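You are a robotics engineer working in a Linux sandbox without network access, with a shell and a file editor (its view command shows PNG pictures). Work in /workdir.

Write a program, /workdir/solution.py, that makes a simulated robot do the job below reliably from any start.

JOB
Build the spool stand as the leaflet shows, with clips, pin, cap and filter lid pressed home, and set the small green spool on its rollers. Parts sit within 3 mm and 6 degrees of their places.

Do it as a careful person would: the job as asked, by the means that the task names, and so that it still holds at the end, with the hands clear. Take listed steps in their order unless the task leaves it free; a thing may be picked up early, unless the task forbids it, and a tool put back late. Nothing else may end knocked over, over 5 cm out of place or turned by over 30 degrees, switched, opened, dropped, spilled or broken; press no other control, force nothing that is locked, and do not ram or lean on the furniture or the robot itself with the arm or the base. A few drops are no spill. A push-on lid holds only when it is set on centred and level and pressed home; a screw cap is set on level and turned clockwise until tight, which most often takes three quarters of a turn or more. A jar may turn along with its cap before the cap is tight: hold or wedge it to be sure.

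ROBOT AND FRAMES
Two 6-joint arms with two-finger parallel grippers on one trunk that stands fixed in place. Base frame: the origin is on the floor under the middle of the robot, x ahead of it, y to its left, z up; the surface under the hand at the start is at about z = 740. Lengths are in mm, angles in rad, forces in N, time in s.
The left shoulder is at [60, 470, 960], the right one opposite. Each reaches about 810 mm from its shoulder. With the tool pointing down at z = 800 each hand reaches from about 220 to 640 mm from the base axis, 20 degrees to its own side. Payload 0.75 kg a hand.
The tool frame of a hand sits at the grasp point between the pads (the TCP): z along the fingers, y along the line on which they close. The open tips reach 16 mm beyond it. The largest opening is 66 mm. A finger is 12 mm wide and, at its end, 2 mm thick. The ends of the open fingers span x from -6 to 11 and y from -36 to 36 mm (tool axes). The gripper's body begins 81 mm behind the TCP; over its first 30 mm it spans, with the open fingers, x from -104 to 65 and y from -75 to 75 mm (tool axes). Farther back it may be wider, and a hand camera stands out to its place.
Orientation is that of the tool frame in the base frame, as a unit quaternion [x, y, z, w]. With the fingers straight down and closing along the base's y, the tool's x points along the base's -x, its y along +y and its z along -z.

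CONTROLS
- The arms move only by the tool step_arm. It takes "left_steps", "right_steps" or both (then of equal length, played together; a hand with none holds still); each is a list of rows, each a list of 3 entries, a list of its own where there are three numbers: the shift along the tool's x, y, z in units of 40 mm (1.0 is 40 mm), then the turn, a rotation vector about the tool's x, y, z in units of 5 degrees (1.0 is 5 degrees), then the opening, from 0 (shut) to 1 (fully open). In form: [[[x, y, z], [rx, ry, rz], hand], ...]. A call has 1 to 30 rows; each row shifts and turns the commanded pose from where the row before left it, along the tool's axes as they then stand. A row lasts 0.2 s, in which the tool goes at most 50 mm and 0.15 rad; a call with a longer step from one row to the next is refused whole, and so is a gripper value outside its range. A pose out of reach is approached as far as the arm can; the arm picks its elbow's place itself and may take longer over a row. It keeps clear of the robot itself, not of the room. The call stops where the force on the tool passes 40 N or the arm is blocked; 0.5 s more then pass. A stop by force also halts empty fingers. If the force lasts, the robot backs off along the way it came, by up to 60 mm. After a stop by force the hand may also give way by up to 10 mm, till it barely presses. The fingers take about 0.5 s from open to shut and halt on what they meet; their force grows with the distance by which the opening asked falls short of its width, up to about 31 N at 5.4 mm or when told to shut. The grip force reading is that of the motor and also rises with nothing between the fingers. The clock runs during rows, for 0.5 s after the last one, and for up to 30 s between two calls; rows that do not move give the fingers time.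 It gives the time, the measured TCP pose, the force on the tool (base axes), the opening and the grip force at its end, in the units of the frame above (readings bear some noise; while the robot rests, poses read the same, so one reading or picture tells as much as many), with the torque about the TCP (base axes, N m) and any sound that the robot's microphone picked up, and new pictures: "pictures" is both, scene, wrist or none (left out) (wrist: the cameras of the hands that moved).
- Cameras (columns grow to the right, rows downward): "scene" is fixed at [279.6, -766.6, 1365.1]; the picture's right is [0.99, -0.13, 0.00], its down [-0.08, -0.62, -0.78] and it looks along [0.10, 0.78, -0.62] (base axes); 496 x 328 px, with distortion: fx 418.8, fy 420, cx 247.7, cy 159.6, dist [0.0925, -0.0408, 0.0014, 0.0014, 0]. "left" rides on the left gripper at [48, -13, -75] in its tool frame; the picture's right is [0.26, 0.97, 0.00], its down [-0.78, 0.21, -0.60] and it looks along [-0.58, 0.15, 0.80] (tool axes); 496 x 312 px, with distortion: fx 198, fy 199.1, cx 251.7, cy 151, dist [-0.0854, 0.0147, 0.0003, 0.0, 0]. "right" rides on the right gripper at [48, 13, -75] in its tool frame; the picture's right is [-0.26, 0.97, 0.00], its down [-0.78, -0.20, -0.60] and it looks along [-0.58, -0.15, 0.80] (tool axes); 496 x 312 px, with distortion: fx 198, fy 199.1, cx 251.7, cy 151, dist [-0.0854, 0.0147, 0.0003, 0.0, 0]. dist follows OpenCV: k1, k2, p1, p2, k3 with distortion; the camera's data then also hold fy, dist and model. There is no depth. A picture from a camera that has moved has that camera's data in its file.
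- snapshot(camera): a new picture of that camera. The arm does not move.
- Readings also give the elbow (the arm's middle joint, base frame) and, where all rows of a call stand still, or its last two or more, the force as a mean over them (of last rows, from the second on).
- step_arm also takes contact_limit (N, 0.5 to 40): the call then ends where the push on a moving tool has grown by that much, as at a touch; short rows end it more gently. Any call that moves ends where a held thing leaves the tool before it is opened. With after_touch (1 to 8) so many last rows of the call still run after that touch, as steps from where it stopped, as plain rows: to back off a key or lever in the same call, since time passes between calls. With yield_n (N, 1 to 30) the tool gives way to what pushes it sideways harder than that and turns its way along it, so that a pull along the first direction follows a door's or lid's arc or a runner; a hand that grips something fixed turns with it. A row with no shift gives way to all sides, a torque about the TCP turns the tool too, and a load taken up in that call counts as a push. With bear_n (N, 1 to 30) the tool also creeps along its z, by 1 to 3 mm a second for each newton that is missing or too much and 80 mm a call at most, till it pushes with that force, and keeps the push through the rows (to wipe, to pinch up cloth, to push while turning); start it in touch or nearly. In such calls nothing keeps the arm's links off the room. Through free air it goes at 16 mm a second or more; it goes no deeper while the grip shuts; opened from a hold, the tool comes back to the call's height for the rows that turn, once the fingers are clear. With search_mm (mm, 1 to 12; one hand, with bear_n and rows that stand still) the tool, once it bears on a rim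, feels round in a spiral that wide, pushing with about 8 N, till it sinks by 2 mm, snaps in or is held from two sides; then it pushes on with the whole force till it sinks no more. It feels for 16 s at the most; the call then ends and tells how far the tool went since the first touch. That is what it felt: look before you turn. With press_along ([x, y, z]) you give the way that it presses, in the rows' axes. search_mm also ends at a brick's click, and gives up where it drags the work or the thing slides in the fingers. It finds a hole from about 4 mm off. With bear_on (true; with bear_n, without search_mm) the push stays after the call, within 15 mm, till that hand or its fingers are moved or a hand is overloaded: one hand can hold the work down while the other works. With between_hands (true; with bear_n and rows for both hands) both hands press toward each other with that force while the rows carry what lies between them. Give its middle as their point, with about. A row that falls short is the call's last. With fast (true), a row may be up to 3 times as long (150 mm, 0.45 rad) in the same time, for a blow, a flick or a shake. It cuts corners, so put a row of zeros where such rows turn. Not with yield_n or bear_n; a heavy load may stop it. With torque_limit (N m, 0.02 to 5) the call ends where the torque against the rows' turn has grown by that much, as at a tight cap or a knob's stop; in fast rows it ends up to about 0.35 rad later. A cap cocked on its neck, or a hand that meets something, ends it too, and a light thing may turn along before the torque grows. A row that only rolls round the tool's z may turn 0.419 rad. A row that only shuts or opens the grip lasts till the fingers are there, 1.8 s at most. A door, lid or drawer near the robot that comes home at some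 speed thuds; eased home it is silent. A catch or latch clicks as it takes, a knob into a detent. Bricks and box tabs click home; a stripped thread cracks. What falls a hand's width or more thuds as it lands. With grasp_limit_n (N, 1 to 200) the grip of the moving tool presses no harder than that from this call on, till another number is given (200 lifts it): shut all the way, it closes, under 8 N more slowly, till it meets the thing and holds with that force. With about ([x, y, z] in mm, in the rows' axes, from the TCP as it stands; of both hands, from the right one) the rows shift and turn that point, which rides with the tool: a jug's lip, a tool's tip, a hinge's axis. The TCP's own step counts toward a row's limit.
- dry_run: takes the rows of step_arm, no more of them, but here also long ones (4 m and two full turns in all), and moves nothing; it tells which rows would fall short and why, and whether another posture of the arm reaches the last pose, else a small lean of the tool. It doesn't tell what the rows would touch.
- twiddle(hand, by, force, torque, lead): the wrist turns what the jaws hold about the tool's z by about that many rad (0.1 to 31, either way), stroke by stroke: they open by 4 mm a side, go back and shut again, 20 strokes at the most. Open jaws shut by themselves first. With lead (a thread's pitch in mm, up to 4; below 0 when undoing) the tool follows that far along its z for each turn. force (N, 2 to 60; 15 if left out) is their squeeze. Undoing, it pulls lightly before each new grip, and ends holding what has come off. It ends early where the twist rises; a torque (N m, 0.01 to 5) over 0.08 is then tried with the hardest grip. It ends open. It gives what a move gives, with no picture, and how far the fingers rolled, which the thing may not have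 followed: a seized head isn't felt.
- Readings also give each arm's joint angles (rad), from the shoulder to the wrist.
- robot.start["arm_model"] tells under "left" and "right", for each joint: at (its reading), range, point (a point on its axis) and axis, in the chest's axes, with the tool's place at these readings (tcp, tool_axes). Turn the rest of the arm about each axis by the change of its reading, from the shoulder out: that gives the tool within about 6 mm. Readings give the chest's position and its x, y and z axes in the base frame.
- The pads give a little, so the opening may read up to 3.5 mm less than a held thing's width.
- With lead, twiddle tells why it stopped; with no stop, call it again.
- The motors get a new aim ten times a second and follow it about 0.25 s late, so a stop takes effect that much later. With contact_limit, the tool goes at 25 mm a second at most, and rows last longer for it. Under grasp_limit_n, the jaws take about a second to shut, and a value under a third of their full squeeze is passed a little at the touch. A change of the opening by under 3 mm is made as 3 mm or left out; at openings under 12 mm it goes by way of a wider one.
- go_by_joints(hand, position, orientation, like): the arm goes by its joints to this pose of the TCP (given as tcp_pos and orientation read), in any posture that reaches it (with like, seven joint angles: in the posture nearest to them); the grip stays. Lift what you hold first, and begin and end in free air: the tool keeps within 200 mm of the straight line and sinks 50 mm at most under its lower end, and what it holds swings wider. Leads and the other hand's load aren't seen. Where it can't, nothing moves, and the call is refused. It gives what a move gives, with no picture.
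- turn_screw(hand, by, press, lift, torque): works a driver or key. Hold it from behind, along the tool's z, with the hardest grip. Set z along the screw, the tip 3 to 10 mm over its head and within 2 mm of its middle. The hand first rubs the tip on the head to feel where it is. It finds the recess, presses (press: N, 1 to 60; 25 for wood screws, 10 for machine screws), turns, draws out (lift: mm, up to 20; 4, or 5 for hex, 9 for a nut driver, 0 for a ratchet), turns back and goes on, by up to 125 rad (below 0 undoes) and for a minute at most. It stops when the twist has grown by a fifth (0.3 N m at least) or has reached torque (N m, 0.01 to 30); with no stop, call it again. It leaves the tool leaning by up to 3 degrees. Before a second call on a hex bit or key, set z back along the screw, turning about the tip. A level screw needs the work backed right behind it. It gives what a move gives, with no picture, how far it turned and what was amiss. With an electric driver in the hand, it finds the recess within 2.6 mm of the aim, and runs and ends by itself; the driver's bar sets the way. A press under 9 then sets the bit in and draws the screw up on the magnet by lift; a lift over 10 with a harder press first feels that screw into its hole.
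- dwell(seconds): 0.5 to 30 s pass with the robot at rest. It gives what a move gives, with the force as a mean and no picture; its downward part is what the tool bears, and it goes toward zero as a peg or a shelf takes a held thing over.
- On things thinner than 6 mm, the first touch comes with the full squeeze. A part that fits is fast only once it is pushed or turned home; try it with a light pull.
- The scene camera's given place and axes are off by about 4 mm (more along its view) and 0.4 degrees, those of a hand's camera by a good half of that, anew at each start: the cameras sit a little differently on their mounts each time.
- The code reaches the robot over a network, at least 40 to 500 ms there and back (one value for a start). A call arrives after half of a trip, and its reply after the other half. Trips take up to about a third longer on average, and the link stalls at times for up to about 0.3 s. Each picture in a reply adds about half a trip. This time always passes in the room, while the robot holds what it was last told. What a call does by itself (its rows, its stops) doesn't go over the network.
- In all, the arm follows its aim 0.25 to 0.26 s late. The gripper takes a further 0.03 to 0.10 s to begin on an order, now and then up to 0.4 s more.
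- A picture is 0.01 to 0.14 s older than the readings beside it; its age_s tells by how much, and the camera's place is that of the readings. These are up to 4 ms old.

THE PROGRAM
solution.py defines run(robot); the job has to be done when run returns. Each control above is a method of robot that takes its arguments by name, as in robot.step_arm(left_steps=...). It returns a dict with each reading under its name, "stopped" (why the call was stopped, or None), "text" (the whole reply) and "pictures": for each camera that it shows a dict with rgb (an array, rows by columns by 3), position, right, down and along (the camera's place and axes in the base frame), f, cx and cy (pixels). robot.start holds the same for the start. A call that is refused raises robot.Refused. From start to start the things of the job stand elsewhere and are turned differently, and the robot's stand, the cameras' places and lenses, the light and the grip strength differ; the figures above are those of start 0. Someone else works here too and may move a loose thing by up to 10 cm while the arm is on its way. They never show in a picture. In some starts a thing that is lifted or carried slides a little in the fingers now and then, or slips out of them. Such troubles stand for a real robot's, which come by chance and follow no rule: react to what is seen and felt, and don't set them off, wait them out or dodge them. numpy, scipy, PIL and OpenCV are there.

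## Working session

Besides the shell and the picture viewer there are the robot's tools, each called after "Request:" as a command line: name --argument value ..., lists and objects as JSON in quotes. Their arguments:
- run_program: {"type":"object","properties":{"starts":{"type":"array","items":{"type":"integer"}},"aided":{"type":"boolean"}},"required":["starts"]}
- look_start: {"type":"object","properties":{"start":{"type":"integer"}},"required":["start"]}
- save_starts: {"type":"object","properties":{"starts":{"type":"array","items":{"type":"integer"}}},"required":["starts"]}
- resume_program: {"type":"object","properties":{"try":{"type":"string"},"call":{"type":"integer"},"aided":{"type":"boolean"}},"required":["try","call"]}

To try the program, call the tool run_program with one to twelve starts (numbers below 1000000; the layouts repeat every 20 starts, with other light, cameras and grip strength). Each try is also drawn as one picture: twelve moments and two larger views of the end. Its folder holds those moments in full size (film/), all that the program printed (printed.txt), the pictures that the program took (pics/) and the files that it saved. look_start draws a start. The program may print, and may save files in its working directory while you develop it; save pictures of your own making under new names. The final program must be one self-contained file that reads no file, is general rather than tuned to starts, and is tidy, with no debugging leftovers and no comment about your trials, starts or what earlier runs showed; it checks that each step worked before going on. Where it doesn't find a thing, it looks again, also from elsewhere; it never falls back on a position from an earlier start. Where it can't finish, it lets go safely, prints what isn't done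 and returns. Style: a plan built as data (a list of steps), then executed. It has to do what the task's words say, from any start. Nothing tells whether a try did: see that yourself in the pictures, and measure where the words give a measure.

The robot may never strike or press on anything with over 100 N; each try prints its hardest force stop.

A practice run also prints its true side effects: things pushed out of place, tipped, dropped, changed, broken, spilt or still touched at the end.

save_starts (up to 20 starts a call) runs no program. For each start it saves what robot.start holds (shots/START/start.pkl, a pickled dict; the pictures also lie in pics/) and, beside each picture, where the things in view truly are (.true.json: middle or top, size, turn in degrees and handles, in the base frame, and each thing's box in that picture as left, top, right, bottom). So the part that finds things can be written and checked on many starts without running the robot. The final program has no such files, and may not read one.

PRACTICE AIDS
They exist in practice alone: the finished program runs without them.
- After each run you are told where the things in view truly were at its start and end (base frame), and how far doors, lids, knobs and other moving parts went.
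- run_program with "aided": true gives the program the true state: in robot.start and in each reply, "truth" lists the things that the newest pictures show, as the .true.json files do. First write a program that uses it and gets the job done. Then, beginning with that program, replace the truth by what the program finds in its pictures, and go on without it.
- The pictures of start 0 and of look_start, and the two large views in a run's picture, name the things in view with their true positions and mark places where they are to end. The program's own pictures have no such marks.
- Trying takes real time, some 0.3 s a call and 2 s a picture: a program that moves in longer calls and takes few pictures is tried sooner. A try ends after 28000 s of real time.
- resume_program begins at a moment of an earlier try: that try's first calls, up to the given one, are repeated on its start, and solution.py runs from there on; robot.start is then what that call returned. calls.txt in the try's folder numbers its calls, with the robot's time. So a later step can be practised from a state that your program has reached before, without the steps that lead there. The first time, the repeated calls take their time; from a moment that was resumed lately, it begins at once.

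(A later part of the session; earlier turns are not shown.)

```bash
cd /workdir && wc -l src/* && cat src/d_shapes* && cat src/m_fit*
```

```text
    86 src/a_head.py
    33 src/b_colour.py
   162 src/c_solid.py
    52 src/d_shapes.py
   224 src/e_view.py
    60 src/f_arm.py
   120 src/g_belief.py
   184 src/h_hand.py
   248 src/i_sight.py
    62 src/j_ground.py
   133 src/k_plan.py
   319 src/l_shop.py
   434 src/m_fit.py
    57 src/z_main.py
  2174 total
# ---------------------------------------------------------------- the parts

TABLE_Z, TRAY_Z, DECK_Z = 740.0, 744.0, 760.0
CRADLE_X, SLOT_Y, POT_X, PIN_X, NOTCH_X = -47.5, 34.0, 51.5, 100.5, 38.0
FINGER_TIP = np.array([[10.4, -0.1, 15.3], [0.4, -0.1, 15.3], [10.4, 1.7, 15.3], [0.4, 1.7, 15.3]])
FINGER_WAIST = np.array([[23.5, 5.7, -44], [-21.1, 5.9, -44], [21.8, 28.6, -44], [-10, 20, -44]])
ROOT_PROFILE = (24, -43), (29, -47), (28.5, -52), (17.5, -72), (-3, -72), (-21, -55), (-20, -43)
FINGER_ROOT = np.array([[x, y, z] for x, z in ROOT_PROFILE for y in (8 + x / 7.5, 27.2)])


def rounded_plate(x, y, z, corner, **more):
    posts = [post(2 * corner, z, u * (x - corner), v * (y - corner), **more) for u in (1, -1) for v in (1, -1)]
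    return [box(both(x), both(y - corner), z, **more), box(both(x - corner), both(y), z, **more)] + posts


def make_shapes():
    """Wheels have their origin on their axis, the base on its top face, the others in the middle of their foot."""
    hole = dict(cut=True, edges="top")
    neck = (FINGER_TIP + FINGER_WAIST) / 2
    fingers = {(name, side): Shape("black", [Hull(np.vstack(ends) * (1, side, 1))])
               for name, ends in (("tip", (FINGER_TIP, neck)), ("blade", (neck, FINGER_WAIST))) for side in (1, -1)}
    return {
        **fingers,
        "base": Shape("white", rounded_plate(122.5, 50, (-20, 0), 10.5, edges="top") + [
            box((CRADLE_X - 50, CRADLE_X + 50), (y - 4.2, y + 4.2), (-14, 0), **hole) for y in both(SLOT_Y)] + [
            post(31, (-14, 0), POT_X, **hole), post(8.6, (-14, 0), PIN_X, **hole)]),
        "cheek": Shape("orange", [box(both(49.5), both(3.8), (0, 52))] + [
            box((x - 4.4, x + 4.4), both(3.8), (30.7, 52), cut=True) for x in both(NOTCH_X)]),
        "roller": Shape("purple", [shaft(22, both(25.5)), shaft(28, (25.5, 28.5)), shaft(28, (-28.5, -25.5)),
                                   shaft(8, both(40), colour="steel", edges="none")]),
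        "clip": Shape("blue", [box(both(8.6), both(6.8), (10, 23.8)), box(both(4.2), both(3.6), (0, 10), edges="none")]),
        "pot": Shape("teal", [post(30, (0, 34)), post(24, (10, 34), **hole)]),
        "wad": Shape("yellow", [post(22, (0, 30))]),
        "lid": Shape("teal", [post(36, (0, 16))]),
        "pin": Shape("steel", [post(8, (0.5, 39.2)), post(7.4, (39.2, 40), colour="black", edges="top")]),
        "holder": Shape("steel", [box(both(7), both(7), (0, 12), colour="grey"), post(8, (0, 39.2)),
                                  box(both(4.9), both(4.9), (11, 12.05), colour="black", edges="top")]),
        "pulley": Shape("red", [post(32, (0, 3.6)), post(26, (3.6, 10.4)), post(32, (10.4, 14)),
                                post(9, (0, 14), **hole)]),
        "cap": Shape("yellow", [post(16, (0, 15))]),
        "spool": Shape("green", [shaft(140, (19.5, 22.5), colour="black"), shaft(140, (-22.5, -19.5), colour="black"),
                                 shaft(128, both(19.5), edges="none")]),
    }


SHAPES = make_shapes()
SYMMETRY = {"base": 360, "cheek": 180, "roller": 180, "clip": 180, "spool": 180, "holder": 90}
# The attitudes, besides the upright one, in which a part that has fallen tends to lie.
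TOPPLED = {"cheek": [spin(X, 90 * DEG)], "clip": [spin(axis, 90 * DEG) for axis in (X, Y)],
           "spool": [spin(X, angle * DEG) for angle in (90, 70)]}


# ---------------------------------------------------------------- fitting one part

PLAY = spread((0.4, 0.3, 0.3), (1.5, 0.3, 0.3))
IN_SOCKET, ON_ROLLERS = spread((0.4, 0.4, 2), (2.5, 2.5, 1.5)), spread((0.5, 3, 1), (0.3, 0.3, 3))
# Offsets of successive tries: along the camera's view, in which a held part's place is least sure, and across it.
ASIDE = [(0, 0), (0, 0), (1.5, 0), (-1.5, 0), (0, 0), (0, 1.3), (0, -1.3), (3, 0), (-3, 0),
         (1.8, 1.3), (-1.8, -1.3), (1.8, -1.3), (-1.8, 1.3), (0, 0)]
BERTHS = [(x, y) for x in (65, 90) for y in both(24)]


class Fitting:
    """One attempt at one step: a part is chosen, fetched, put in its place, and checked."""

    def __init__(self, shop, step, attempt):
        self.shop, self.sight, self.belief = shop, shop.sight, shop.belief
        self.step, self.part, self.attempt = step, step.part, attempt
        self.hand = self.body = self.grip = self.hold = self.seat = self.origin = None
        self.bed, self.aside, self.slant, self.spare = shop.base, (0, 0), step.slant, JOINT_SPARE
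        self.unseen = 0

    def run(self, candidates):
        self.choose(candidates)
        self.approach()
        try:
            self.pick()
            self.bring()
            self.insert()
        except (Trouble, self.hand.robot.Refused):
            self.put_back()
            raise
        self.let_go(self.shop.base)
        self.look_after()
        if self.step.tamp and not self.hand.snapped:
            self.tamp()
        self.check()

    def hindrance(self, hand, T, opening, body):
        """A price for working in this pose, rising as the hand nears things or the ends of its reach."""
        if not all(within_reach(hand.side, pose_, self.spare) for pose_ in (T, raised(T, 30), drawn_back(T, 30))):
            return np.inf
        if carry(T, GRIPPER_BODY)[:, 2].min() < TRAY_Z + 14 or drawn_back(T, HAND_LENGTH)[0, 3] < TRUNK_X - 40:
            return np.inf
        q, room = joints_for(hand.side, T), self.shop.clearance(hand, T, opening, body)
        return max(0, 12 - room) ** 2 / 2 + 25 * max(0, 0.9 - q[2]) + 1.5 * abs(q[5]) + overhang(T) / 5

    def seat_price(self, hand, T, grip, body):
        return self.hindrance(hand, T, grip.width + 8, body) + 0.4 * (np.pi - tilt(T)) / DEG

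    def grips(self, body):
        return self.part.grips if body.upright else self.part.steep_grips

    def seats(self, body):
        return self.part.seats(self.step.place)

    def ways(self, hand, body):
        """Each way for a hand to take a body to its place, with its price first."""
        seats = self.seats(body)
        for grip in self.grips(body):
            prices = {}
            for held, price in grip.holds():
                price += self.hindrance(hand, body.pose @ held, grip.opening, body)
                for seat in seats if np.isfinite(price) else []:
                    T = self.shop.base.pose @ seat @ held
                    key = tuple(np.round(T.ravel(), 2))
                    if key not in prices:
                        prices[key] = self.seat_price(hand, T, grip, body)
                    if np.isfinite(prices[key]):
                        yield price + prices[key], hand, body, grip, held, seat

    def choose(self, candidates):
        candidates = [body for body in candidates if body.carrier is self.shop.base] or candidates
        for body in candidates:
            body.value = min((body.value @ spin(Y, roll * DEG) for roll in self.part.rolls), key=tilt)
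        for self.spare in np.outer((1, 0.6, 0.3), JOINT_SPARE):
            ways = [way for hand in self.shop.hands.values() for body in candidates for way in self.ways(hand, body)]
            if ways:
                break
        else:
            raise Trouble("no hand reaches both the part and its place")
        self.spare = 0.6 * self.spare
        _, self.hand, self.body, self.grip, self.hold, self.seat = min(ways, key=lambda way: way[0])
        price = min(way[0] for way in ways)  # dev
        log('==', self.step.name, self.hand.side, 'price %.0f lean %.0f/%.0f' % (price, np.arccos(-(self.body.pose @ self.hold)[2, 2]) / DEG, np.arccos(-(self.seat @ self.hold)[2, 2]) / DEG) + '*' * (self.grip is not self.part.grips[0]))  # dev
        self.shop.use(self.hand.side)

    def spot(self, sees):
        """Whether the part is seen in the newest picture, or else from other sides, from where the hand comes back."""
        hand, here = self.hand, self.hand.pose
        if sees():
            return True
        seen = any(self.shop.look_at(hand, self.body.position[:2], 160, swing) and sees() for swing in (30, -30))
        log('spot', seen); shot(self.shop, hand, self.body.kind + '_spot', True)  # dev
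        self.shop.travel(hand, here, here[2, 3])
        return seen

    def sees_loose(self):
        hand, body = self.hand, self.body
        seen = self.sight.track(hand, body, STRAYED)
        return (not seen or body.kind == "clip") and self.sight.relocate(hand, body) or seen

    def sees_seated(self):
        self.sight.track(self.hand, self.shop.base, NUDGED)
        return self.sight.track_seated(self.hand, self.body, inverse(self.shop.base.pose) @ self.place(), self.height(),
                                       ON_ROLLERS if self.step.within else IN_SOCKET)

    def approach(self):
        """Goes over the part and makes sure from close by that it is there as believed."""
        hand, body, expected = self.hand, self.body, self.body.pose
        hand.grip, T = self.grip.opening, drawn_back(expected @ self.hold, 50)
        self.shop.travel(hand, lifted(hand.side, T, T[2, 3]), T[2, 3], look=True)
        seen = self.spot(self.sees_loose if body.carrier is None else self.sees_seated)
        off = gap(expected, body.pose)
        log('hover', seen, '%.2f' % self.sight.worth, fmt(off)); shot(self.shop, hand, body.kind + '_hover', True)  # dev
        if not seen:
            self.lose()
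        round_ = body.kind not in SYMMETRY and body.upright
        if not seen or np.linalg.norm(off[:2]) > 7 or (abs(off[5]) > 8 * DEG and not round_):
            raise Trouble("the part is not as it was")
        if round_:
            self.hold = spin(Z, -off[5]) @ self.hold
            self.seat = self.seat @ spin(Z, off[5])

    def lose(self):
        self.shop.forget(self.body)
        self.sight.fallen.add(self.part.kind)

    def pick(self):
        hand, body = self.hand, self.body
        self.origin = body.kind, body.pose
        hand.go(drawn_back(body.pose @ self.hold, 25), body.pose @ self.hold, speed=80, look=True)
        if not self.sight.track(hand, body, STRAYED) and self.sight.missing(hand, body):
            raise Trouble("the part is no longer there")
        log('around', self.sight.worth > 0, '%.2f' % self.sight.worth, fmt(gap(hand.pose, body.pose @ self.hold))); shot(self.shop, hand, body.kind + '_around', True)  # dev
        hand.settle(body.pose @ self.hold, 1.3)
        if np.linalg.norm(gap(hand.pose, body.pose @ self.hold)[:3]) > 6:
            raise Trouble("the fingers do not get round the part")
        hand.set_grip(0, look=True)
        self.belief.doubt(body, spread((1.0, 1.0, 0.2), (0.7, 0.7, 1.5)))
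        self.sight.track(hand, body, NUDGED)
        log('shut', hand.opening, hand.reply[hand.side + '_finger_force'], self.sight.worth > 0, '%.2f' % self.sight.worth, fmt(gap(hand.pose, body.pose @ self.hold))); shot(self.shop, hand, body.kind + '_shut', True)  # dev
        self.expect_held()
        if body.kind != "holder":
            self.sight.vacated.append((body.position, body.shape.radius + 15))
        self.origin, body.kind = (body.kind, body.pose), self.part.kind
        self.belief.hand_over(body, hand)
        self.belief.doubt(body, spread(0.3, 1.0))
        hand.go(raised(hand.pose, 30), speed=80, free=False)
        self.expect_held()

    def expect_held(self):
        if not self.grip.fills(self.hand):
            raise Trouble("the part is not in the fingers")

    def place(self):
        """The part's place in the room, as the part that it rides on stands now."""
        place, guide = self.bed.pose @ self.seat, self.guide()
        if guide is None:
            return place
        return pose((guide.pose @ inverse(self.shop.seats[guide]) @ self.seat)[:3, 3], place[:3, :3])

    def guide(self):
        guides = [body for body in self.shop.seats if body.kind == self.step.rides_on]
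        return min(guides, key=lambda body: np.linalg.norm((body.value - self.seat)[:3, 3]), default=None)

    def goal(self, height, along=0.0, slant=0.0):
        """The tool's pose with the part this high above its place; a slant lowers the end that lies along."""
        T = self.place() @ shift(along) @ spin(Y, slant * DEG) @ inverse(self.body.value)
        return shift(*carry(spin(Z, heading(T)), (*self.aside, height))) @ T

    def entry(self, height):
        """The goal on the way in, on which a slanted part keeps its low corner clear of the seat's end."""
        return self.goal(height, -0.8 * self.slant, self.slant)

    def height(self):
        return self.body.position[2] - self.place()[2, 3]

    def sight_seat(self):
        """Tracks the base and the guide in the newest picture."""
        self.expect_held()
        self.belief.doubt(self.shop.base, spread((0.2, 0.2, 0), (0, 0, 0.1)))
        self.sight.track(self.hand, self.shop.base, NUDGED)
        worths = [self.sight.worth]  # dev
        if self.guide() is not None:
            self.belief.doubt(self.guide(), PLAY / 2)
            self.sight.track(self.hand, self.guide())
            worths += [self.sight.worth]  # dev
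        log('seat', ' '.join('%.2f' % w for w in worths), fmt(gap(self.place(), self.body.pose))); shot(self.shop, self.hand, self.body.kind + '_seat', True)  # dev

    def sight_load(self):
        """Tracks the held part in the newest picture; a part that stays out of sight needs a new grip."""
        self.belief.doubt(self.body, spread((0.1, 0.03, 0.05), (0.1, 0.3, 0.1)))
        self.unseen = 0 if self.sight.track_load(self.hand, self.body) else self.unseen + 1
        log('load %.2f' % self.sight.worth, fmt(gap(inverse(self.hold), self.body.value))); shot(self.shop, self.hand, self.body.kind + '_load', True)  # dev
        if self.unseen > 4 or self.shop.clearance(self.hand, self.goal(self.step.end), self.grip.width, self.body) < 0:
            raise Trouble("the part has shifted in the fingers")

    def above(self):
        return lifted(self.hand.side, self.goal(0), self.goal(self.step.mouth + 32)[2, 3])

    def carry_over(self):
        """Takes the part over its seat, turned another way if it is held so that the planned one has become hard."""
        def price(seat):
            return self.seat_price(self.hand, self.shop.base.pose @ seat @ inverse(self.body.value), self.grip, self.body)

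        seat = min([self.seat] + self.part.seats(self.step.place), key=lambda way: price(way) - 30 * (way is self.seat))
        if price(seat) > 250:
            raise Trouble("the place cannot be reached with the part held like this")
        if seat is not self.seat: log('reseat %.0f -> %.0f' % (price(self.seat), price(seat)))  # dev
        self.seat = seat
        self.shop.use(self.hand.side)
        self.shop.travel(self.hand, self.above(), self.above()[2, 3], look=True)
        self.expect_held()

    def bring(self):
        """Carries the part over its seat, and follows the base if that has been moved meanwhile."""
        self.carry_over()
        self.shop.see_base(self.hand)
        if self.shop.working != self.hand.side or self.astray():
            self.carry_over()

    def astray(self):
        off = gap(self.hand.pose, self.above())
        return np.linalg.norm(off[:2]) > 15 or np.linalg.norm(off[3:]) > 8 * DEG

    def aim(self):
        """From over the seat: looks at the seat and the part, and moves on until the part hangs right."""
        for _ in range(3):
            self.sight_seat()
            self.sight_load()
            if not self.astray():
                return
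            self.carry_over()

    def insert(self):
        """Puts the part home, backing off and aiming anew whenever it catches on the way."""
        step, presses = self.step, 0
        for self.aside in ASIDE:
            if self.enter() and self.lower():
                if not step.press or self.press() or step.tamp:
                    return
                presses += 1
            if step.press and self.ease():
                return
            self.back_off()
            self.slant *= -1
            if presses == 4:
                break
        raise Trouble("the part does not go home")

    def ease(self):
        """Takes the push off and lifts a little; tells whether the part snapped in just then, and if so sets it down again."""
        self.hand.go(raised(self.hand.pose, 6), speed=30, free=False)
        log('ease', fmt(gap(self.place(), self.body.pose)), self.hand.force, notes(self.hand))  # dev
        if self.hand.snapped:
            self.hand.go(self.goal(-1), speed=30, free=False)
        return self.hand.snapped

    def back_off(self):
        hand = self.hand
        hand.go(self.entry(self.step.mouth + 7), self.above(), speed=80, look=not hand.adrift, free=not hand.adrift)
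        if hand.adrift:
            hand.resync()
            hand.go(self.above(), look=True)

    def sink(self, goal, height, gate):
        """Sends the part down to a height, and pushes if it stops just short of the gate; tells whether it passed that."""
        for push, short in ((0, np.inf), (5, 2.5)):
            if 0 < self.height() - gate < short and not self.hand.snapped:
                self.hand.go(goal(self.height() - 2.5 if push else height), speed=30, push=push, free=False)
                log('try', '%.1f' % gate, fmt(gap(self.place(), self.body.pose)), self.hand.force, notes(self.hand))  # dev
                self.expect_held()
        return self.hand.snapped or self.height() < gate

    def enter(self):
        """Lowers the part past the mouth of its seat; a slanted one slides to the seat's end to get its other corner in."""
        def at_end(height):
            return self.goal(height, 0.5 * self.slant, self.slant)

        hand, step = self.hand, self.step
        self.aim()
        hand.go(self.entry(step.mouth + 7), speed=60, look=True)
        self.sight_seat()
        gate = max(step.mouth - 3.5, step.tight + 2)
        self.centre(step.mouth + 4)
        if step.seek:
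            return self.seek(gate)
        entered = self.sink(self.entry, step.mouth - 5.5, gate)
        if entered and self.slant:
            hand.go(at_end(step.mouth - 6), speed=15, free=False)
            return self.sink(at_end, step.mouth - 12, step.mouth - 9)
        return entered

    def seek(self, gate):
        """Sets the part on the mouth of its seat and, unless it drops in at once, feels round for the way in."""
        self.hand.go(self.goal(self.step.mouth - 4), speed=30, free=False)
        log('try', '%.1f' % gate, fmt(gap(self.place(), self.body.pose)), self.hand.force, notes(self.hand))  # dev
        if self.height() > gate:
            self.hand.feel_round(self.step.seek)
            log('search', '%.1f' % gate, fmt(gap(self.place(), self.body.pose)), self.hand.force, notes(self.hand))  # dev
        self.expect_held()
        return self.hand.snapped or self.height() < gate

    def centre(self, height):
        """Over a seat with play, which will not guide the part, brings it to rest right over its place."""
        if self.step.within and height > self.step.end:
            self.hand.settle(self.goal(height), (self.step.within / 2, self.step.within / 2, 3))

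    def lower(self):
        """Takes the part down in stages to where it rests, gets tight or is let go; tells whether it got there."""
        for height in np.linspace(self.height(), self.step.end, int(max(self.height() - self.step.end, 0) / 10) + 2)[1:]:
            self.centre(height)
            if not self.sink(self.goal, height - 1.5, height + 2.5):
                return False
        return True

    def bear_down(self, goal, height, force):
        """Pushes harder and harder, till a snap is heard or the fingers slide past; tells whether it snapped."""
        for push in np.arange(8, force + 1, 6):
            if not self.hand.snapped and height() > -6:
                self.hand.go(goal(height() - 2), speed=30, push=push, free=False)
                log('press', push, fmt(gap(goal(0), self.hand.pose)), self.hand.force, notes(self.hand))  # dev
        return self.hand.snapped

    def press(self):
        self.bear_down(self.goal, self.height, self.step.press)
        self.expect_held()
        return self.hand.snapped

    def tamp(self):
        """Presses a part that stands loose in its seat home with the shut finger tips, as upright as they can."""
        def goal(height, lean):
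            tips = hold(spot + height * Z, heading(hand.pose) + np.pi, lean)
            return tips @ shift(np.clip(-35 * lean, -3, 3))

        hand, top = self.hand, self.body.shape.high[2] * Z
        spot = np.r_[carry(self.body.pose, top)[:2], carry(self.place(), top)[2]]
        leans = [lean * DEG for lean in range(0, 46, 3) if within_reach(hand.side, goal(0, lean * DEG))]
        if not leans or self.body.pose[2, 2] < np.cos(7 * DEG):
            raise Trouble("the part does not stand upright in its seat")
        over = partial(goal, lean=leans[0])
        hand.go(over(35), speed=80, free=not hand.adrift)
        hand.set_grip(0)
        hand.resync()
        hand.settle(over(self.step.tight + 7), 1.2)
        hand.go(over(self.step.tight - 2), speed=30, free=False)
        log('tamp', fmt(gap(over(0), hand.pose)))  # dev
        self.bear_down(over, lambda: gap(over(0), hand.pose)[2], self.step.tamp)
        hand.go(over(15), speed=60, free=False)
        hand.grip = self.grip.opening
        hand.go(over(35), speed=60, look=True)
        self.look_after()

    def let_go(self, carrier):
        hand = self.hand
        if self.body.carrier is hand:
            self.belief.hand_over(self.body, carrier)
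        hand.go(hand.pose, free=False)
        hand.set_grip(max(self.grip.width + min(self.grip.room, 12), hand.grip))
        hand.go(drawn_back(hand.pose, 45), speed=80, look=True, free=False)

    def put_back(self):
        """Takes a part that is still in the fingers back to where it came from, and into its rest there."""
        hand, body, (kind, place) = self.hand, self.body, self.origin
        if body.carrier is hand and self.grip.fills(hand):
            self.step = Step("part back in its rest", self.part, (0, 0, 0), max(self.step.mouth, 13), within=2)
            self.bed, self.seat, self.aside = Body(None, place), np.eye(4), (0, 0)
            self.shop.use(hand.side)
            self.shop.travel(hand, self.above(), 900.0)
            with suppress(Trouble):
                for self.aside in ASIDE:
                    self.centre(self.step.mouth + 4)
                    if self.lower():
                        break
        lost, body.kind = not self.grip.fills(hand), kind
        self.let_go(None)
        if lost:
            self.lose()

    def look_after(self):
        """Tracks the part that has been left in its seat."""
        hand, body = self.hand, self.body
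        self.shop.use(hand.side)
        body.correct(np.r_[0, 0, (0 if hand.snapped else self.step.tight) - self.height(), 0, 0, 0])
        self.unseen = int(not (self.sees_seated() if hand.snapped else self.spot(self.sees_seated)))
        log('left', not self.unseen, '%.2f' % self.sight.worth, fmt(gap(self.seat, body.value)), 'snapped' * hand.snapped); shot(self.shop, hand, body.kind + '_left', True)  # dev

    def check(self):
        """Makes sure that the part sits in its place; from then on it counts as part of the stand."""
        hand, body, step = self.hand, self.body, self.step
        if step.press and not hand.snapped:
            raise Trouble("the part has not snapped home")
        if not hand.snapped and self.unseen:
            self.lose()
            raise Trouble("the part is not to be seen in its place")
        if not hand.snapped and self.height() > 3:
            raise Trouble("the part stands proud of its place")
        ends = (body.value - self.seat)[1, 3] + np.array(both(0.75 * NOTCH_X)) * body.value[0, 1]
        if step.within and np.abs(ends).max() > step.within + 0.3 * self.attempt:
            raise Trouble("the part sits off its middle")
        self.shop.seats[body] = body.value = self.seat
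        self.belief.reset(body, PLAY)


class LayingOut(Fitting):
    """A toppled part is laid on the base, turned so that a steeply leaning hand has room to take it from there."""

    def run(self, candidates):
        self.choose(candidates)
        self.approach()
        try:
            self.pick()
            self.origin = self.body.kind, self.shop.base.pose @ self.seat
        finally:
            self.put_back()
        self.shop.laid_out = self.body
        self.belief.doubt(self.body, spread((3, 3, 0.5), (1, 1, 3)))
        self.shop.review(self.hand, self.body.position[:2])

    def grips(self, body):
        return self.part.flat_grips

    def seats(self, body):
        def price(seat):
            lying = Body(body.kind, self.shop.base.pose @ seat)
            return min((way[0] for taker in self.shop.hands.values() for way in onward.ways(taker, lying)), default=np.inf)

        onward = Fitting(self.shop, self.step, self.attempt)
        level = max(TOPPLED[body.kind], key=lambda attitude: attitude[2, :3] @ body.pose[2, :3]) @ shift(*-body.shape.middle)
        height = -carry(level, body.shape.corners)[:, 2].min()
        seats = [flat(*berth, height, yaw * DEG) @ level for berth in BERTHS for yaw in range(0, 360, 45)]
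        prices = [price(seat) for seat in seats]
        return [seat for seat, cost in zip(seats, prices) if cost < min(prices) + 25]
```

```bash
cd /workdir && cat src/i_sight* && cat tmp/replay.py
```

```text
# ---------------------------------------------------------------- seeing

RESTING = spread((25, 25, 0.3), (0.2, 0.2, 10))
FALLEN = spread((25, 25, 7), (3, 3, 10))
SHOVED = spread((25, 25, 0), (0, 0, 10))
PINCH = np.array([5.4, 0.0, 7.0])
SLIPS = [(0.8, 0.3, 0), *[(1, 0.5, way * swing) for swing in (10, 20, 32, 45) for way in (1, -1)], (4, 0.5, 0), (10, 6, 0)]
LEANS = [np.array([np.cos(a), np.sin(a), 0]) * lean * DEG for lean in (10, 20) for a in np.arange(10) * 36 * DEG]
LEAST_AGREEMENT = {"base": 0.8, "holder": 0.6, "pin": 0.6}
LEAST_MERIT = {"holder": 0.3}
FARTHEST_MOVE, GREATEST_SURPRISE = 160.0, 45.0
WORK_ZONE = np.array([[230, -620], [680, 680]])


class Sight:
    """Finds things in the hands' pictures, and refines their poses together with the arms' calibration."""

    def __init__(self, belief, hands):
        self.belief, self.vacated, self.fallen = belief, [], set()
        self.fingers = [finger for hand in hands for finger in hand.fingers]
        self.worth = 0  # dev

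    @property
    def bodies(self):
        return [member for member in self.belief.members if isinstance(member, Body) and member.kind]

    def of_kind(self, kind):
        return [body for body in self.bodies if body.kind == kind]

    def placed(self, hand, first):
        """All shapes in the camera's frame, that of the given body first."""
        to_camera = inverse(hand.camera.pose)
        others = [body for body in self.bodies + self.fingers if body is not first]
        return [(body.shape, to_camera @ body.pose) for body in [first] + others]

    @staticmethod
    def mask_fingers(hand, parts=(FINGER_ROOT,)):
        hand.view.hidden[:] = 0
        for tip in hand.fingers[:2]:
            for points in parts:
                corners = carry(inverse(hand.camera.value) @ tip.value, points * (1, tip.kind[1], 1))
                hand.view.hide(corners[ConvexHull(points).simplices], 2)

    def mask_whole_fingers(self, hand):
        self.mask_fingers(hand, (FINGER_ROOT, np.vstack([FINGER_TIP, FINGER_WAIST])))

    def solve(self, hand, sightings, rounds, scale):
        """Gauss-Newton steps on what the picture shows; returns the information about all estimates."""
        for _ in range(rounds):
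            matrix, pull = self.prior.copy(), -self.prior @ self.moved
            for body, edges in sightings:
                miss, slopes = edges.misses(hand.view, inverse(hand.camera.pose) @ body.pose)
                weight = edges.strength / (1 + (miss / scale) ** 2) / max(0.6, scale) ** 2
                slopes = np.c_[slopes, edges.outward]
                H, g = slopes.T @ (slopes * weight[:, None]), slopes.T @ (weight * miss)
                bloom = H[:6, 6] / (H[6, 6] + 0.35 ** -2)
                A = self.belief.slopes(hand.camera, body)
                matrix += A.T @ (H[:6, :6] - np.outer(bloom, H[6, :6])) @ A
                pull += A.T @ (g[:6] - bloom * g[6])
            step = np.linalg.solve(matrix, pull)
            self.belief.correct(step)
            self.moved += step
        return matrix

    def fit(self, hand, patches, reach):
        """Pulls bodies onto their patches and then onto their edges; returns how well the worst one agrees."""
        self.prior, self.moved = np.linalg.inv(self.belief.cov), np.zeros(len(self.belief.cov))
        sightings = [(body, Edges(np.tile(patch.point, (2, 1)), np.eye(2), np.zeros(2), strength=np.full(2, 8.0),
                                  found=np.tile(patch.pixel, (2, 1)))) for body, patch in patches.items() if patch]
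        matrix = self.solve(hand, sightings, 3, 6.0)
        for reach in [*np.geomspace(reach, 2, 1 + round(1.5 * np.log2(reach / 2))), 2]:
            sightings = []
            for body in patches:
                placed = self.placed(hand, body)
                sightings.append((body, visible_edges(hand.view, placed, 0)))
                if len(sightings[-1][1].points) < 8:
                    return 0.0
                sightings[-1][1].search(hand.view, placed[0][1], reach)
            matrix = self.solve(hand, sightings, 3, 0.22 * reach)
        cov = np.linalg.inv(matrix)
        self.belief.cov = (cov + cov.T) / 2
        if self.moved @ self.prior @ self.moved > GREATEST_SURPRISE:
            return 0.0
        return min(edges.agreement(hand.view, inverse(hand.camera.pose) @ body.pose) for body, edges in sightings)

    def blur(self, hand, body):
        """How uncertain the place of a body in the picture is, in pixels."""
        middle = carry(inverse(hand.camera.pose) @ body.pose, body.shape.middle)
        slopes = np.c_[np.eye(3), -skew(middle)] @ self.belief.slopes(hand.camera, body)
        across = (np.eye(3) - np.outer(unit(middle), unit(middle))) @ slopes
        return np.sqrt(np.trace(across @ self.belief.cov @ across.T)) * hand.view.focal[0] / max(middle[2], 30)

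    def calibrate_camera(self, hand):
        """Places the camera on the hand by the tips of the empty fingers; tells whether they showed clearly."""
        self.mask_fingers(hand)
        saved = self.belief.save()
        patches = {tip: match_patch(hand.view, self.placed(hand, tip), 0, 16) for tip in hand.fingers[:2]}
        if all(patches.values()) and self.fit(hand, patches, 5) > 0.75:
            return True
        self.belief.restore(saved)
        return False

    def track(self, hand, body, drift=None, recalibrate=False):
        """Refines a body by the newest picture; tells whether it was seen.

        Where that explains the picture better, the body may have drifted, or the arm's calibration be wrong.
        """
        doubts = [{}] + [{body: drift}] * (drift is not None)
        doubts += [{hand.offsets: OFFSET_SIGMA, **{b: SHOVED / 3 for b in self.bodies if b.carrier is None}}] * recalibrate
        return self.best_fit(hand, body, [(body.value, doubt) for doubt in doubts])

    def track_load(self, hand, body):
        """Tracks a held part, which may have slid or swung between the pads."""
        guesses = [(body.value, {})]
        for slide, aside, swing in SLIPS:
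            T = shift(*PINCH) @ spin(Y, swing * DEG) @ shift(*-PINCH) @ body.value
            swung = np.r_[np.cross(Y, T[:3, 3] - PINCH), Y] * 5 * DEG
            sunk = np.r_[hand.pose[2, :3] * (slide, 0, slide), 0, 0, 0]
            guesses.append((T, {body: np.vstack([np.diag(spread((aside, 0.1, aside), 0.3)), swung, sunk])}))
        return self.best_fit(hand, body, guesses)

    def track_seated(self, hand, body, seat, height, play):
        """Tracks a part that has been left at about this height over its seat, where it may also stand higher or lean."""
        def standing(height, lean=0 * Z):
            return nudge(seat, np.r_[height * Z, lean]), {body: play}

        upright = [standing(height), standing(height + 5), (body.value, {body: spread(3, 5)})]
        return self.best_fit(hand, body, upright) or self.best_fit(hand, body, [standing(10, lean) for lean in LEANS])

    def best_fit(self, hand, body, guesses):
        """Fits a body from each guess (pose and doubts) in turn; a later one has to agree clearly better."""
        self.worth = 0  # dev
        if hand.view is None:
            return False
        self.mask_fingers(hand)
        saved = best = self.belief.save()
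        needed, expected = LEAST_AGREEMENT.get(body.kind, 0.5), self.edge_count(hand, body)
        for body.value, doubts in guesses:
            for member, sigma in doubts.items():
                self.belief.doubt(member, sigma)
            agreement = self.follow(hand, body) * min(1.0, 1.2 * self.edge_count(hand, body) / expected)
            if agreement > needed:
                best, needed = self.belief.save(), agreement + 0.08
                self.worth = agreement  # dev
                if hand.offsets in doubts: log('recalibrated %.2f' % agreement)  # dev
            self.belief.restore(saved)
            if needed > 0.95:
                break
        self.belief.restore(best)
        body.sightings += best is not saved
        return best is not saved

    def edge_count(self, hand, body):
        return 1 + len(visible_edges(hand.view, self.placed(hand, body), 0).points)

    def follow(self, hand, body):
        """Fits a body from where it is believed to be; the base's edges count even where shade hides its colour."""
        blur = self.blur(hand, body)
        patch = match_patch(hand.view, self.placed(hand, body), 0, min(3 * blur + 4, 60))
        if patch.overlap > 0.3 and patch.area > 25:
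            return self.fit(hand, {body: patch if blur > 2.5 else None}, np.clip(2 * blur + 2, 3, patch.reach))
        return self.fit(hand, {body: None}, min(2 * blur + 3, 10)) if body.kind == "base" and patch else 0.0

    def missing(self, hand, body):
        """Whether the picture plainly shows that a body is not where it is believed to be."""
        if hand.view is None:
            return False
        self.mask_whole_fingers(hand)
        patch = match_patch(hand.view, self.placed(hand, body), 0, min(3 * self.blur(hand, body) + 4, 30))
        return patch.area > 60 and patch.share > 0.6 and patch.overlap < 0.25

    def crowded(self, body):
        """Whether a body stands where another one is, or a supposed holder where the tray has held another part."""
        taken = [(other.position, 28 if body.kind == "holder" else 14) for other in self.bodies
                 if other is not body and other.carrier is not body] + self.vacated * (body.kind == "holder")
        return any(np.linalg.norm((place - body.position)[:2]) < radius for place, radius in taken)

    def blobs(self, hand, kind):
        """Middle, area and some rays of each blob in the picture that has this kind's colour; steel shows by shade."""
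        self.mask_whole_fingers(hand)
        colour = SHAPES[kind].colour.replace("steel", "black")
        mask = np.uint8((hand.view.labels == COLOUR[colour]) & (hand.view.hidden == 0))
        _, blobs, stats, middles = cv2.connectedComponentsWithStats(
            cv2.morphologyEx(mask, cv2.MORPH_OPEN, np.ones((2 if colour == "black" else 3,) * 2)))
        for blob in 1 + np.argsort(-stats[1:, 4])[:30]:
            area = stats[blob, 4]
            yield middles[blob], area, hand.view.rays(np.argwhere(blobs == blob)[::1 + area // 100, ::-1])

    def discover(self, hand, kinds):
        """Takes in the things of these kinds, all of one colour, that show in the picture and are not known yet."""
        for pixel, area, rays in self.blobs(hand, kinds[0]):
            to_camera = inverse(hand.camera.pose)
            _, _, owner, colour = cast([(body.shape, to_camera @ body.pose) for body in self.bodies], rays)
            explained = colour == COLOUR[SHAPES[kinds[0]].colour] if self.fallen & set(kinds) else owner >= 0
            if explained.mean() < 0.3:
                self.locate(hand, [Body(kind, np.eye(4)) for kind in kinds], pixel, area)

    def relocate(self, hand, body):
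        """Seeks a body all over the picture; tells whether it was found."""
        return any(self.locate(hand, [body], pixel, area) for pixel, area, _ in self.blobs(hand, body.kind))

    def locate(self, hand, bodies, pixel, area):
        """Places whichever of the bodies best explains a blob; tells whether any of them does."""
        saved = best = self.belief.save()
        most, before = LEAST_MERIT.get(bodies[0].kind, 0.5), bodies[0].position
        for body in bodies:
            fallen = body.kind in self.fallen
            for body.value, patch in [guess for attitude in [np.eye(4)] + TOPPLED.get(body.kind, []) * fallen
                                      for guess in self.guesses(hand, body, attitude, pixel, area)]:
                self.belief.reset(body, FALLEN if fallen else RESTING)
                agreement = self.fit(hand, {body: patch}, patch.reach)
                patch = match_patch(hand.view, self.placed(hand, body), 0, 1)
                if (agreement > LEAST_AGREEMENT.get(body.kind, 0.5) and agreement * patch.overlap > most
                        and patch.share > 0.5 and not self.crowded(body)
                        and not (body.sightings and np.linalg.norm(body.position - before) > FARTHEST_MOVE)):
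                    most, best = agreement * patch.overlap, self.belief.save()
                    found = body.kind, body.position, '%.2f %.2f' % (agreement, patch.overlap)  # dev
                self.belief.restore(saved)
        self.belief.restore(best)
        if best is not saved: log('found', *found)  # dev
        return best is not saved

    def guesses(self, hand, body, attitude, pixel, area):
        """The likeliest poses in which a body, resting in this attitude, could make a blob of colour."""
        kind, shape, view, camera = body.kind, body.shape, hand.view, hand.camera.pose
        height = (TABLE_Z if kind == "base" else TRAY_Z) - carry(attitude, shape.corners)[:, 2].min()
        bulk = carry(attitude, shape.solids[0].at[2, 3] * Z)
        ray = camera[:3, :3] @ view.rays(pixel)
        distance = (height + bulk[2] - camera[2, 3]) / min(ray[2], -1e-3)
        x, y, _ = camera[:3, 3] + ray * distance
        radius = shape.radius * view.focal[0] / distance
        in_zone = (WORK_ZONE[0] < (x, y)).all() and ((x, y) < WORK_ZONE[1]).all()
        if not (in_zone and 0.03 < area / radius ** 2 < 8 and distance < (600 if kind == "base" else 380)):
            return []
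        if kind == "holder":
            ring = pixel + 1.1 * radius * np.array([[np.cos(a), np.sin(a)] for a in np.arange(40) * 9 * DEG])
            disc = view.read(view.labels, pixel + np.linspace(0, 1.1, 12)[:, None, None] * (ring - pixel))
            if (np.mean(view.shows(ring) & (view.read(view.labels, ring) == COLOUR["grey"])) < 0.7
                    or np.mean(disc > COLOUR["wood"]) > 0.02):
                return []
        guesses = []
        for yaw in range(0, 360 if tilt(attitude) else SYMMETRY.get(kind, 1), 30 if kind == "clip" else 15):
            body.value = flat(x, y, height, yaw * DEG) @ shift(*-bulk[:2]) @ attitude
            guesses.append((body.value, match_patch(view, self.placed(hand, body), 0, 4 + 0.5 * radius)))
        guesses.sort(key=lambda guess: -guess[1].overlap)
        return [guess for guess in guesses[:4 if kind == "base" or tilt(attitude) else 2] if guess[1].overlap > 0.3]


"""replay.py RUNGLOB kind 'shape-expr' ... : errors of the held part over its seat, with other shapes"""
import sys,glob,pickle,re,os,io,contextlib
os.environ['OMP_NUM_THREADS']=os.environ['OPENBLAS_NUM_THREADS']='1'
src=''.join(open(f).read() for f in sorted(glob.glob('/workdir/src/[a-y]*.py'))+['/workdir/dev/harness.py','/workdir/src/z_main.py'])
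exec(src)
cv2.setNumThreads(1)
shot=lambda *a,**k:None
SEAT={'clip':([(-47.5+x,y) for x in(38,-38) for y in(34,-34)],798.3,'clip'),'pot':([(51.5,0)],763,'filter pot'),'lid':([(51.5,0)],782,'lid'),'pin':([(100.5,0)],766,'pulley pin'),
      'pulley':([(100.5,0)],767,'guide pulley'),'cap':([(100.5,0)],783.3,'cap'),'wad':([(51.5,0)],771,'wad'),'cheek':([(-47.5,34),(-47.5,-34)],772,'cheek'),'roller':([(-85.5,0),(-9.5,0)],780.4,'roller')}
class Done(Exception): pass
class Fake:
    class Refused(Exception): pass
    def __init__(s,R,calls): s.R,s.calls=R,calls
    def step_arm(s,pictures=None,**k):
        if not pictures:
            if not s.R[s.calls+1].get('pictures'): s.calls+=1
            return {**s.R[s.calls],'pictures':{}}
        s.calls+=1
        while not s.R[s.calls].get('pictures'):
            s.hand.take(s.R[s.calls]); s.calls+=1
        return s.R[s.calls]
    go_by_joints=step_arm
ORIG=dict(SHAPES)
def job(a):
    d,ck,kind,variants=a
    R={c:r for c,_,_,r in pickle.load(open(d+'replies.pkl','rb'))[1:]}
    out=[]
    for v in variants:
        SHAPES.update(ORIG)
        robot=Fake(R,ck);shop=load(d+'ck%03d.pkl'%ck,robot);TAPS[:]=[robot]
        done=[b.value for b in shop.seats]
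        undone=[s for s in PLAN if not any(b.kind==s.part.kind and np.linalg.norm(b.value[:2,3]-s.place[:2])<5 for b in shop.seats)]
        steps=due(shop,undone)
        if steps[0].part.kind!=kind: return None
        f=Fitting(shop,steps[0],1)
        try:
            with contextlib.redirect_stdout(io.StringIO()):
                f.choose(shop.loose(*f.part.kinds)[:len(steps)]);robot.hand=f.hand
                if v: exec(v,globals())
                f.approach();f.pick();f.bring();f.aim();w=shop.sight.worth;sl=gap(inverse(f.hold),f.body.value)/DEG;f.hand.go(f.entry(f.step.mouth+7),speed=60,look=True);f.sight_seat()
        except Exception as e:
            out.append([np.nan]*6);continue
        g=gap(f.place(),f.body.pose)[:3]
        r=R[robot.calls];T=r.get('truth') or []
        b=[t for t in T if 'stand base' in t['name']]
        places,z,name=SEAT[kind]
        c=[t for t in T if name in t['name'] and t['centre'][2]>z+5]
        if not b or not c: return None
        b=b[0];a=np.radians(b['yaw']);Rm=np.array([[np.cos(a),-np.sin(a)],[np.sin(a),np.cos(a)]])
        c=np.array(max(c,key=lambda t:t['centre'][2])['centre'])
        t=min((c-np.r_[Rm@p+b['centre'][:2],z] for p in places),key=lambda v:np.linalg.norm(v[:2]))
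        ray=c-f.hand.camera.position;h=unit(ray[:2]);e=t-g
        out.append([e[:2]@h,e[1]*h[0]-e[0]*h[1],e[2],sl[3],sl[4],10*w])
    return d.split('/')[-2],ck,np.array(out)
if __name__=='__main__':
    from multiprocessing import Pool
    kind,variants=sys.argv[2],['']+sys.argv[3:]
    jobs=[]
    for d in sorted(d for p in sys.argv[1].split(',') for d in glob.glob(f'/workdir/runs/{p}*/')):
        for l in open(d+'printed.txt'):
            w=l.split()
            if len(w)>3 and w[1]=='==' and kind in w[2:4] and os.path.exists(d+'ck%03d.pkl'%int(w[0])): jobs.append((d,int(w[0]),kind,variants))
    jobs=jobs[::int(os.environ.get('S',1))]
    res=[r for r in Pool(os.cpu_count()).map(job,jobs,1) if r and np.abs(r[2][0][:3]).max()<12]
    if os.environ.get('V'):
        for n,ck,o in res: print(n,ck,*o)
    A=np.array([r[2] for r in res])
    for i,v in enumerate(variants): print(len(A),int(np.isnan(A[:,i,0]).sum()),'mean',np.nanmean(A[:,i],0),'sd',np.nanstd(A[:,i],0),'max',np.nanmax(np.abs(A[:,i]),0),v[-80:])
```

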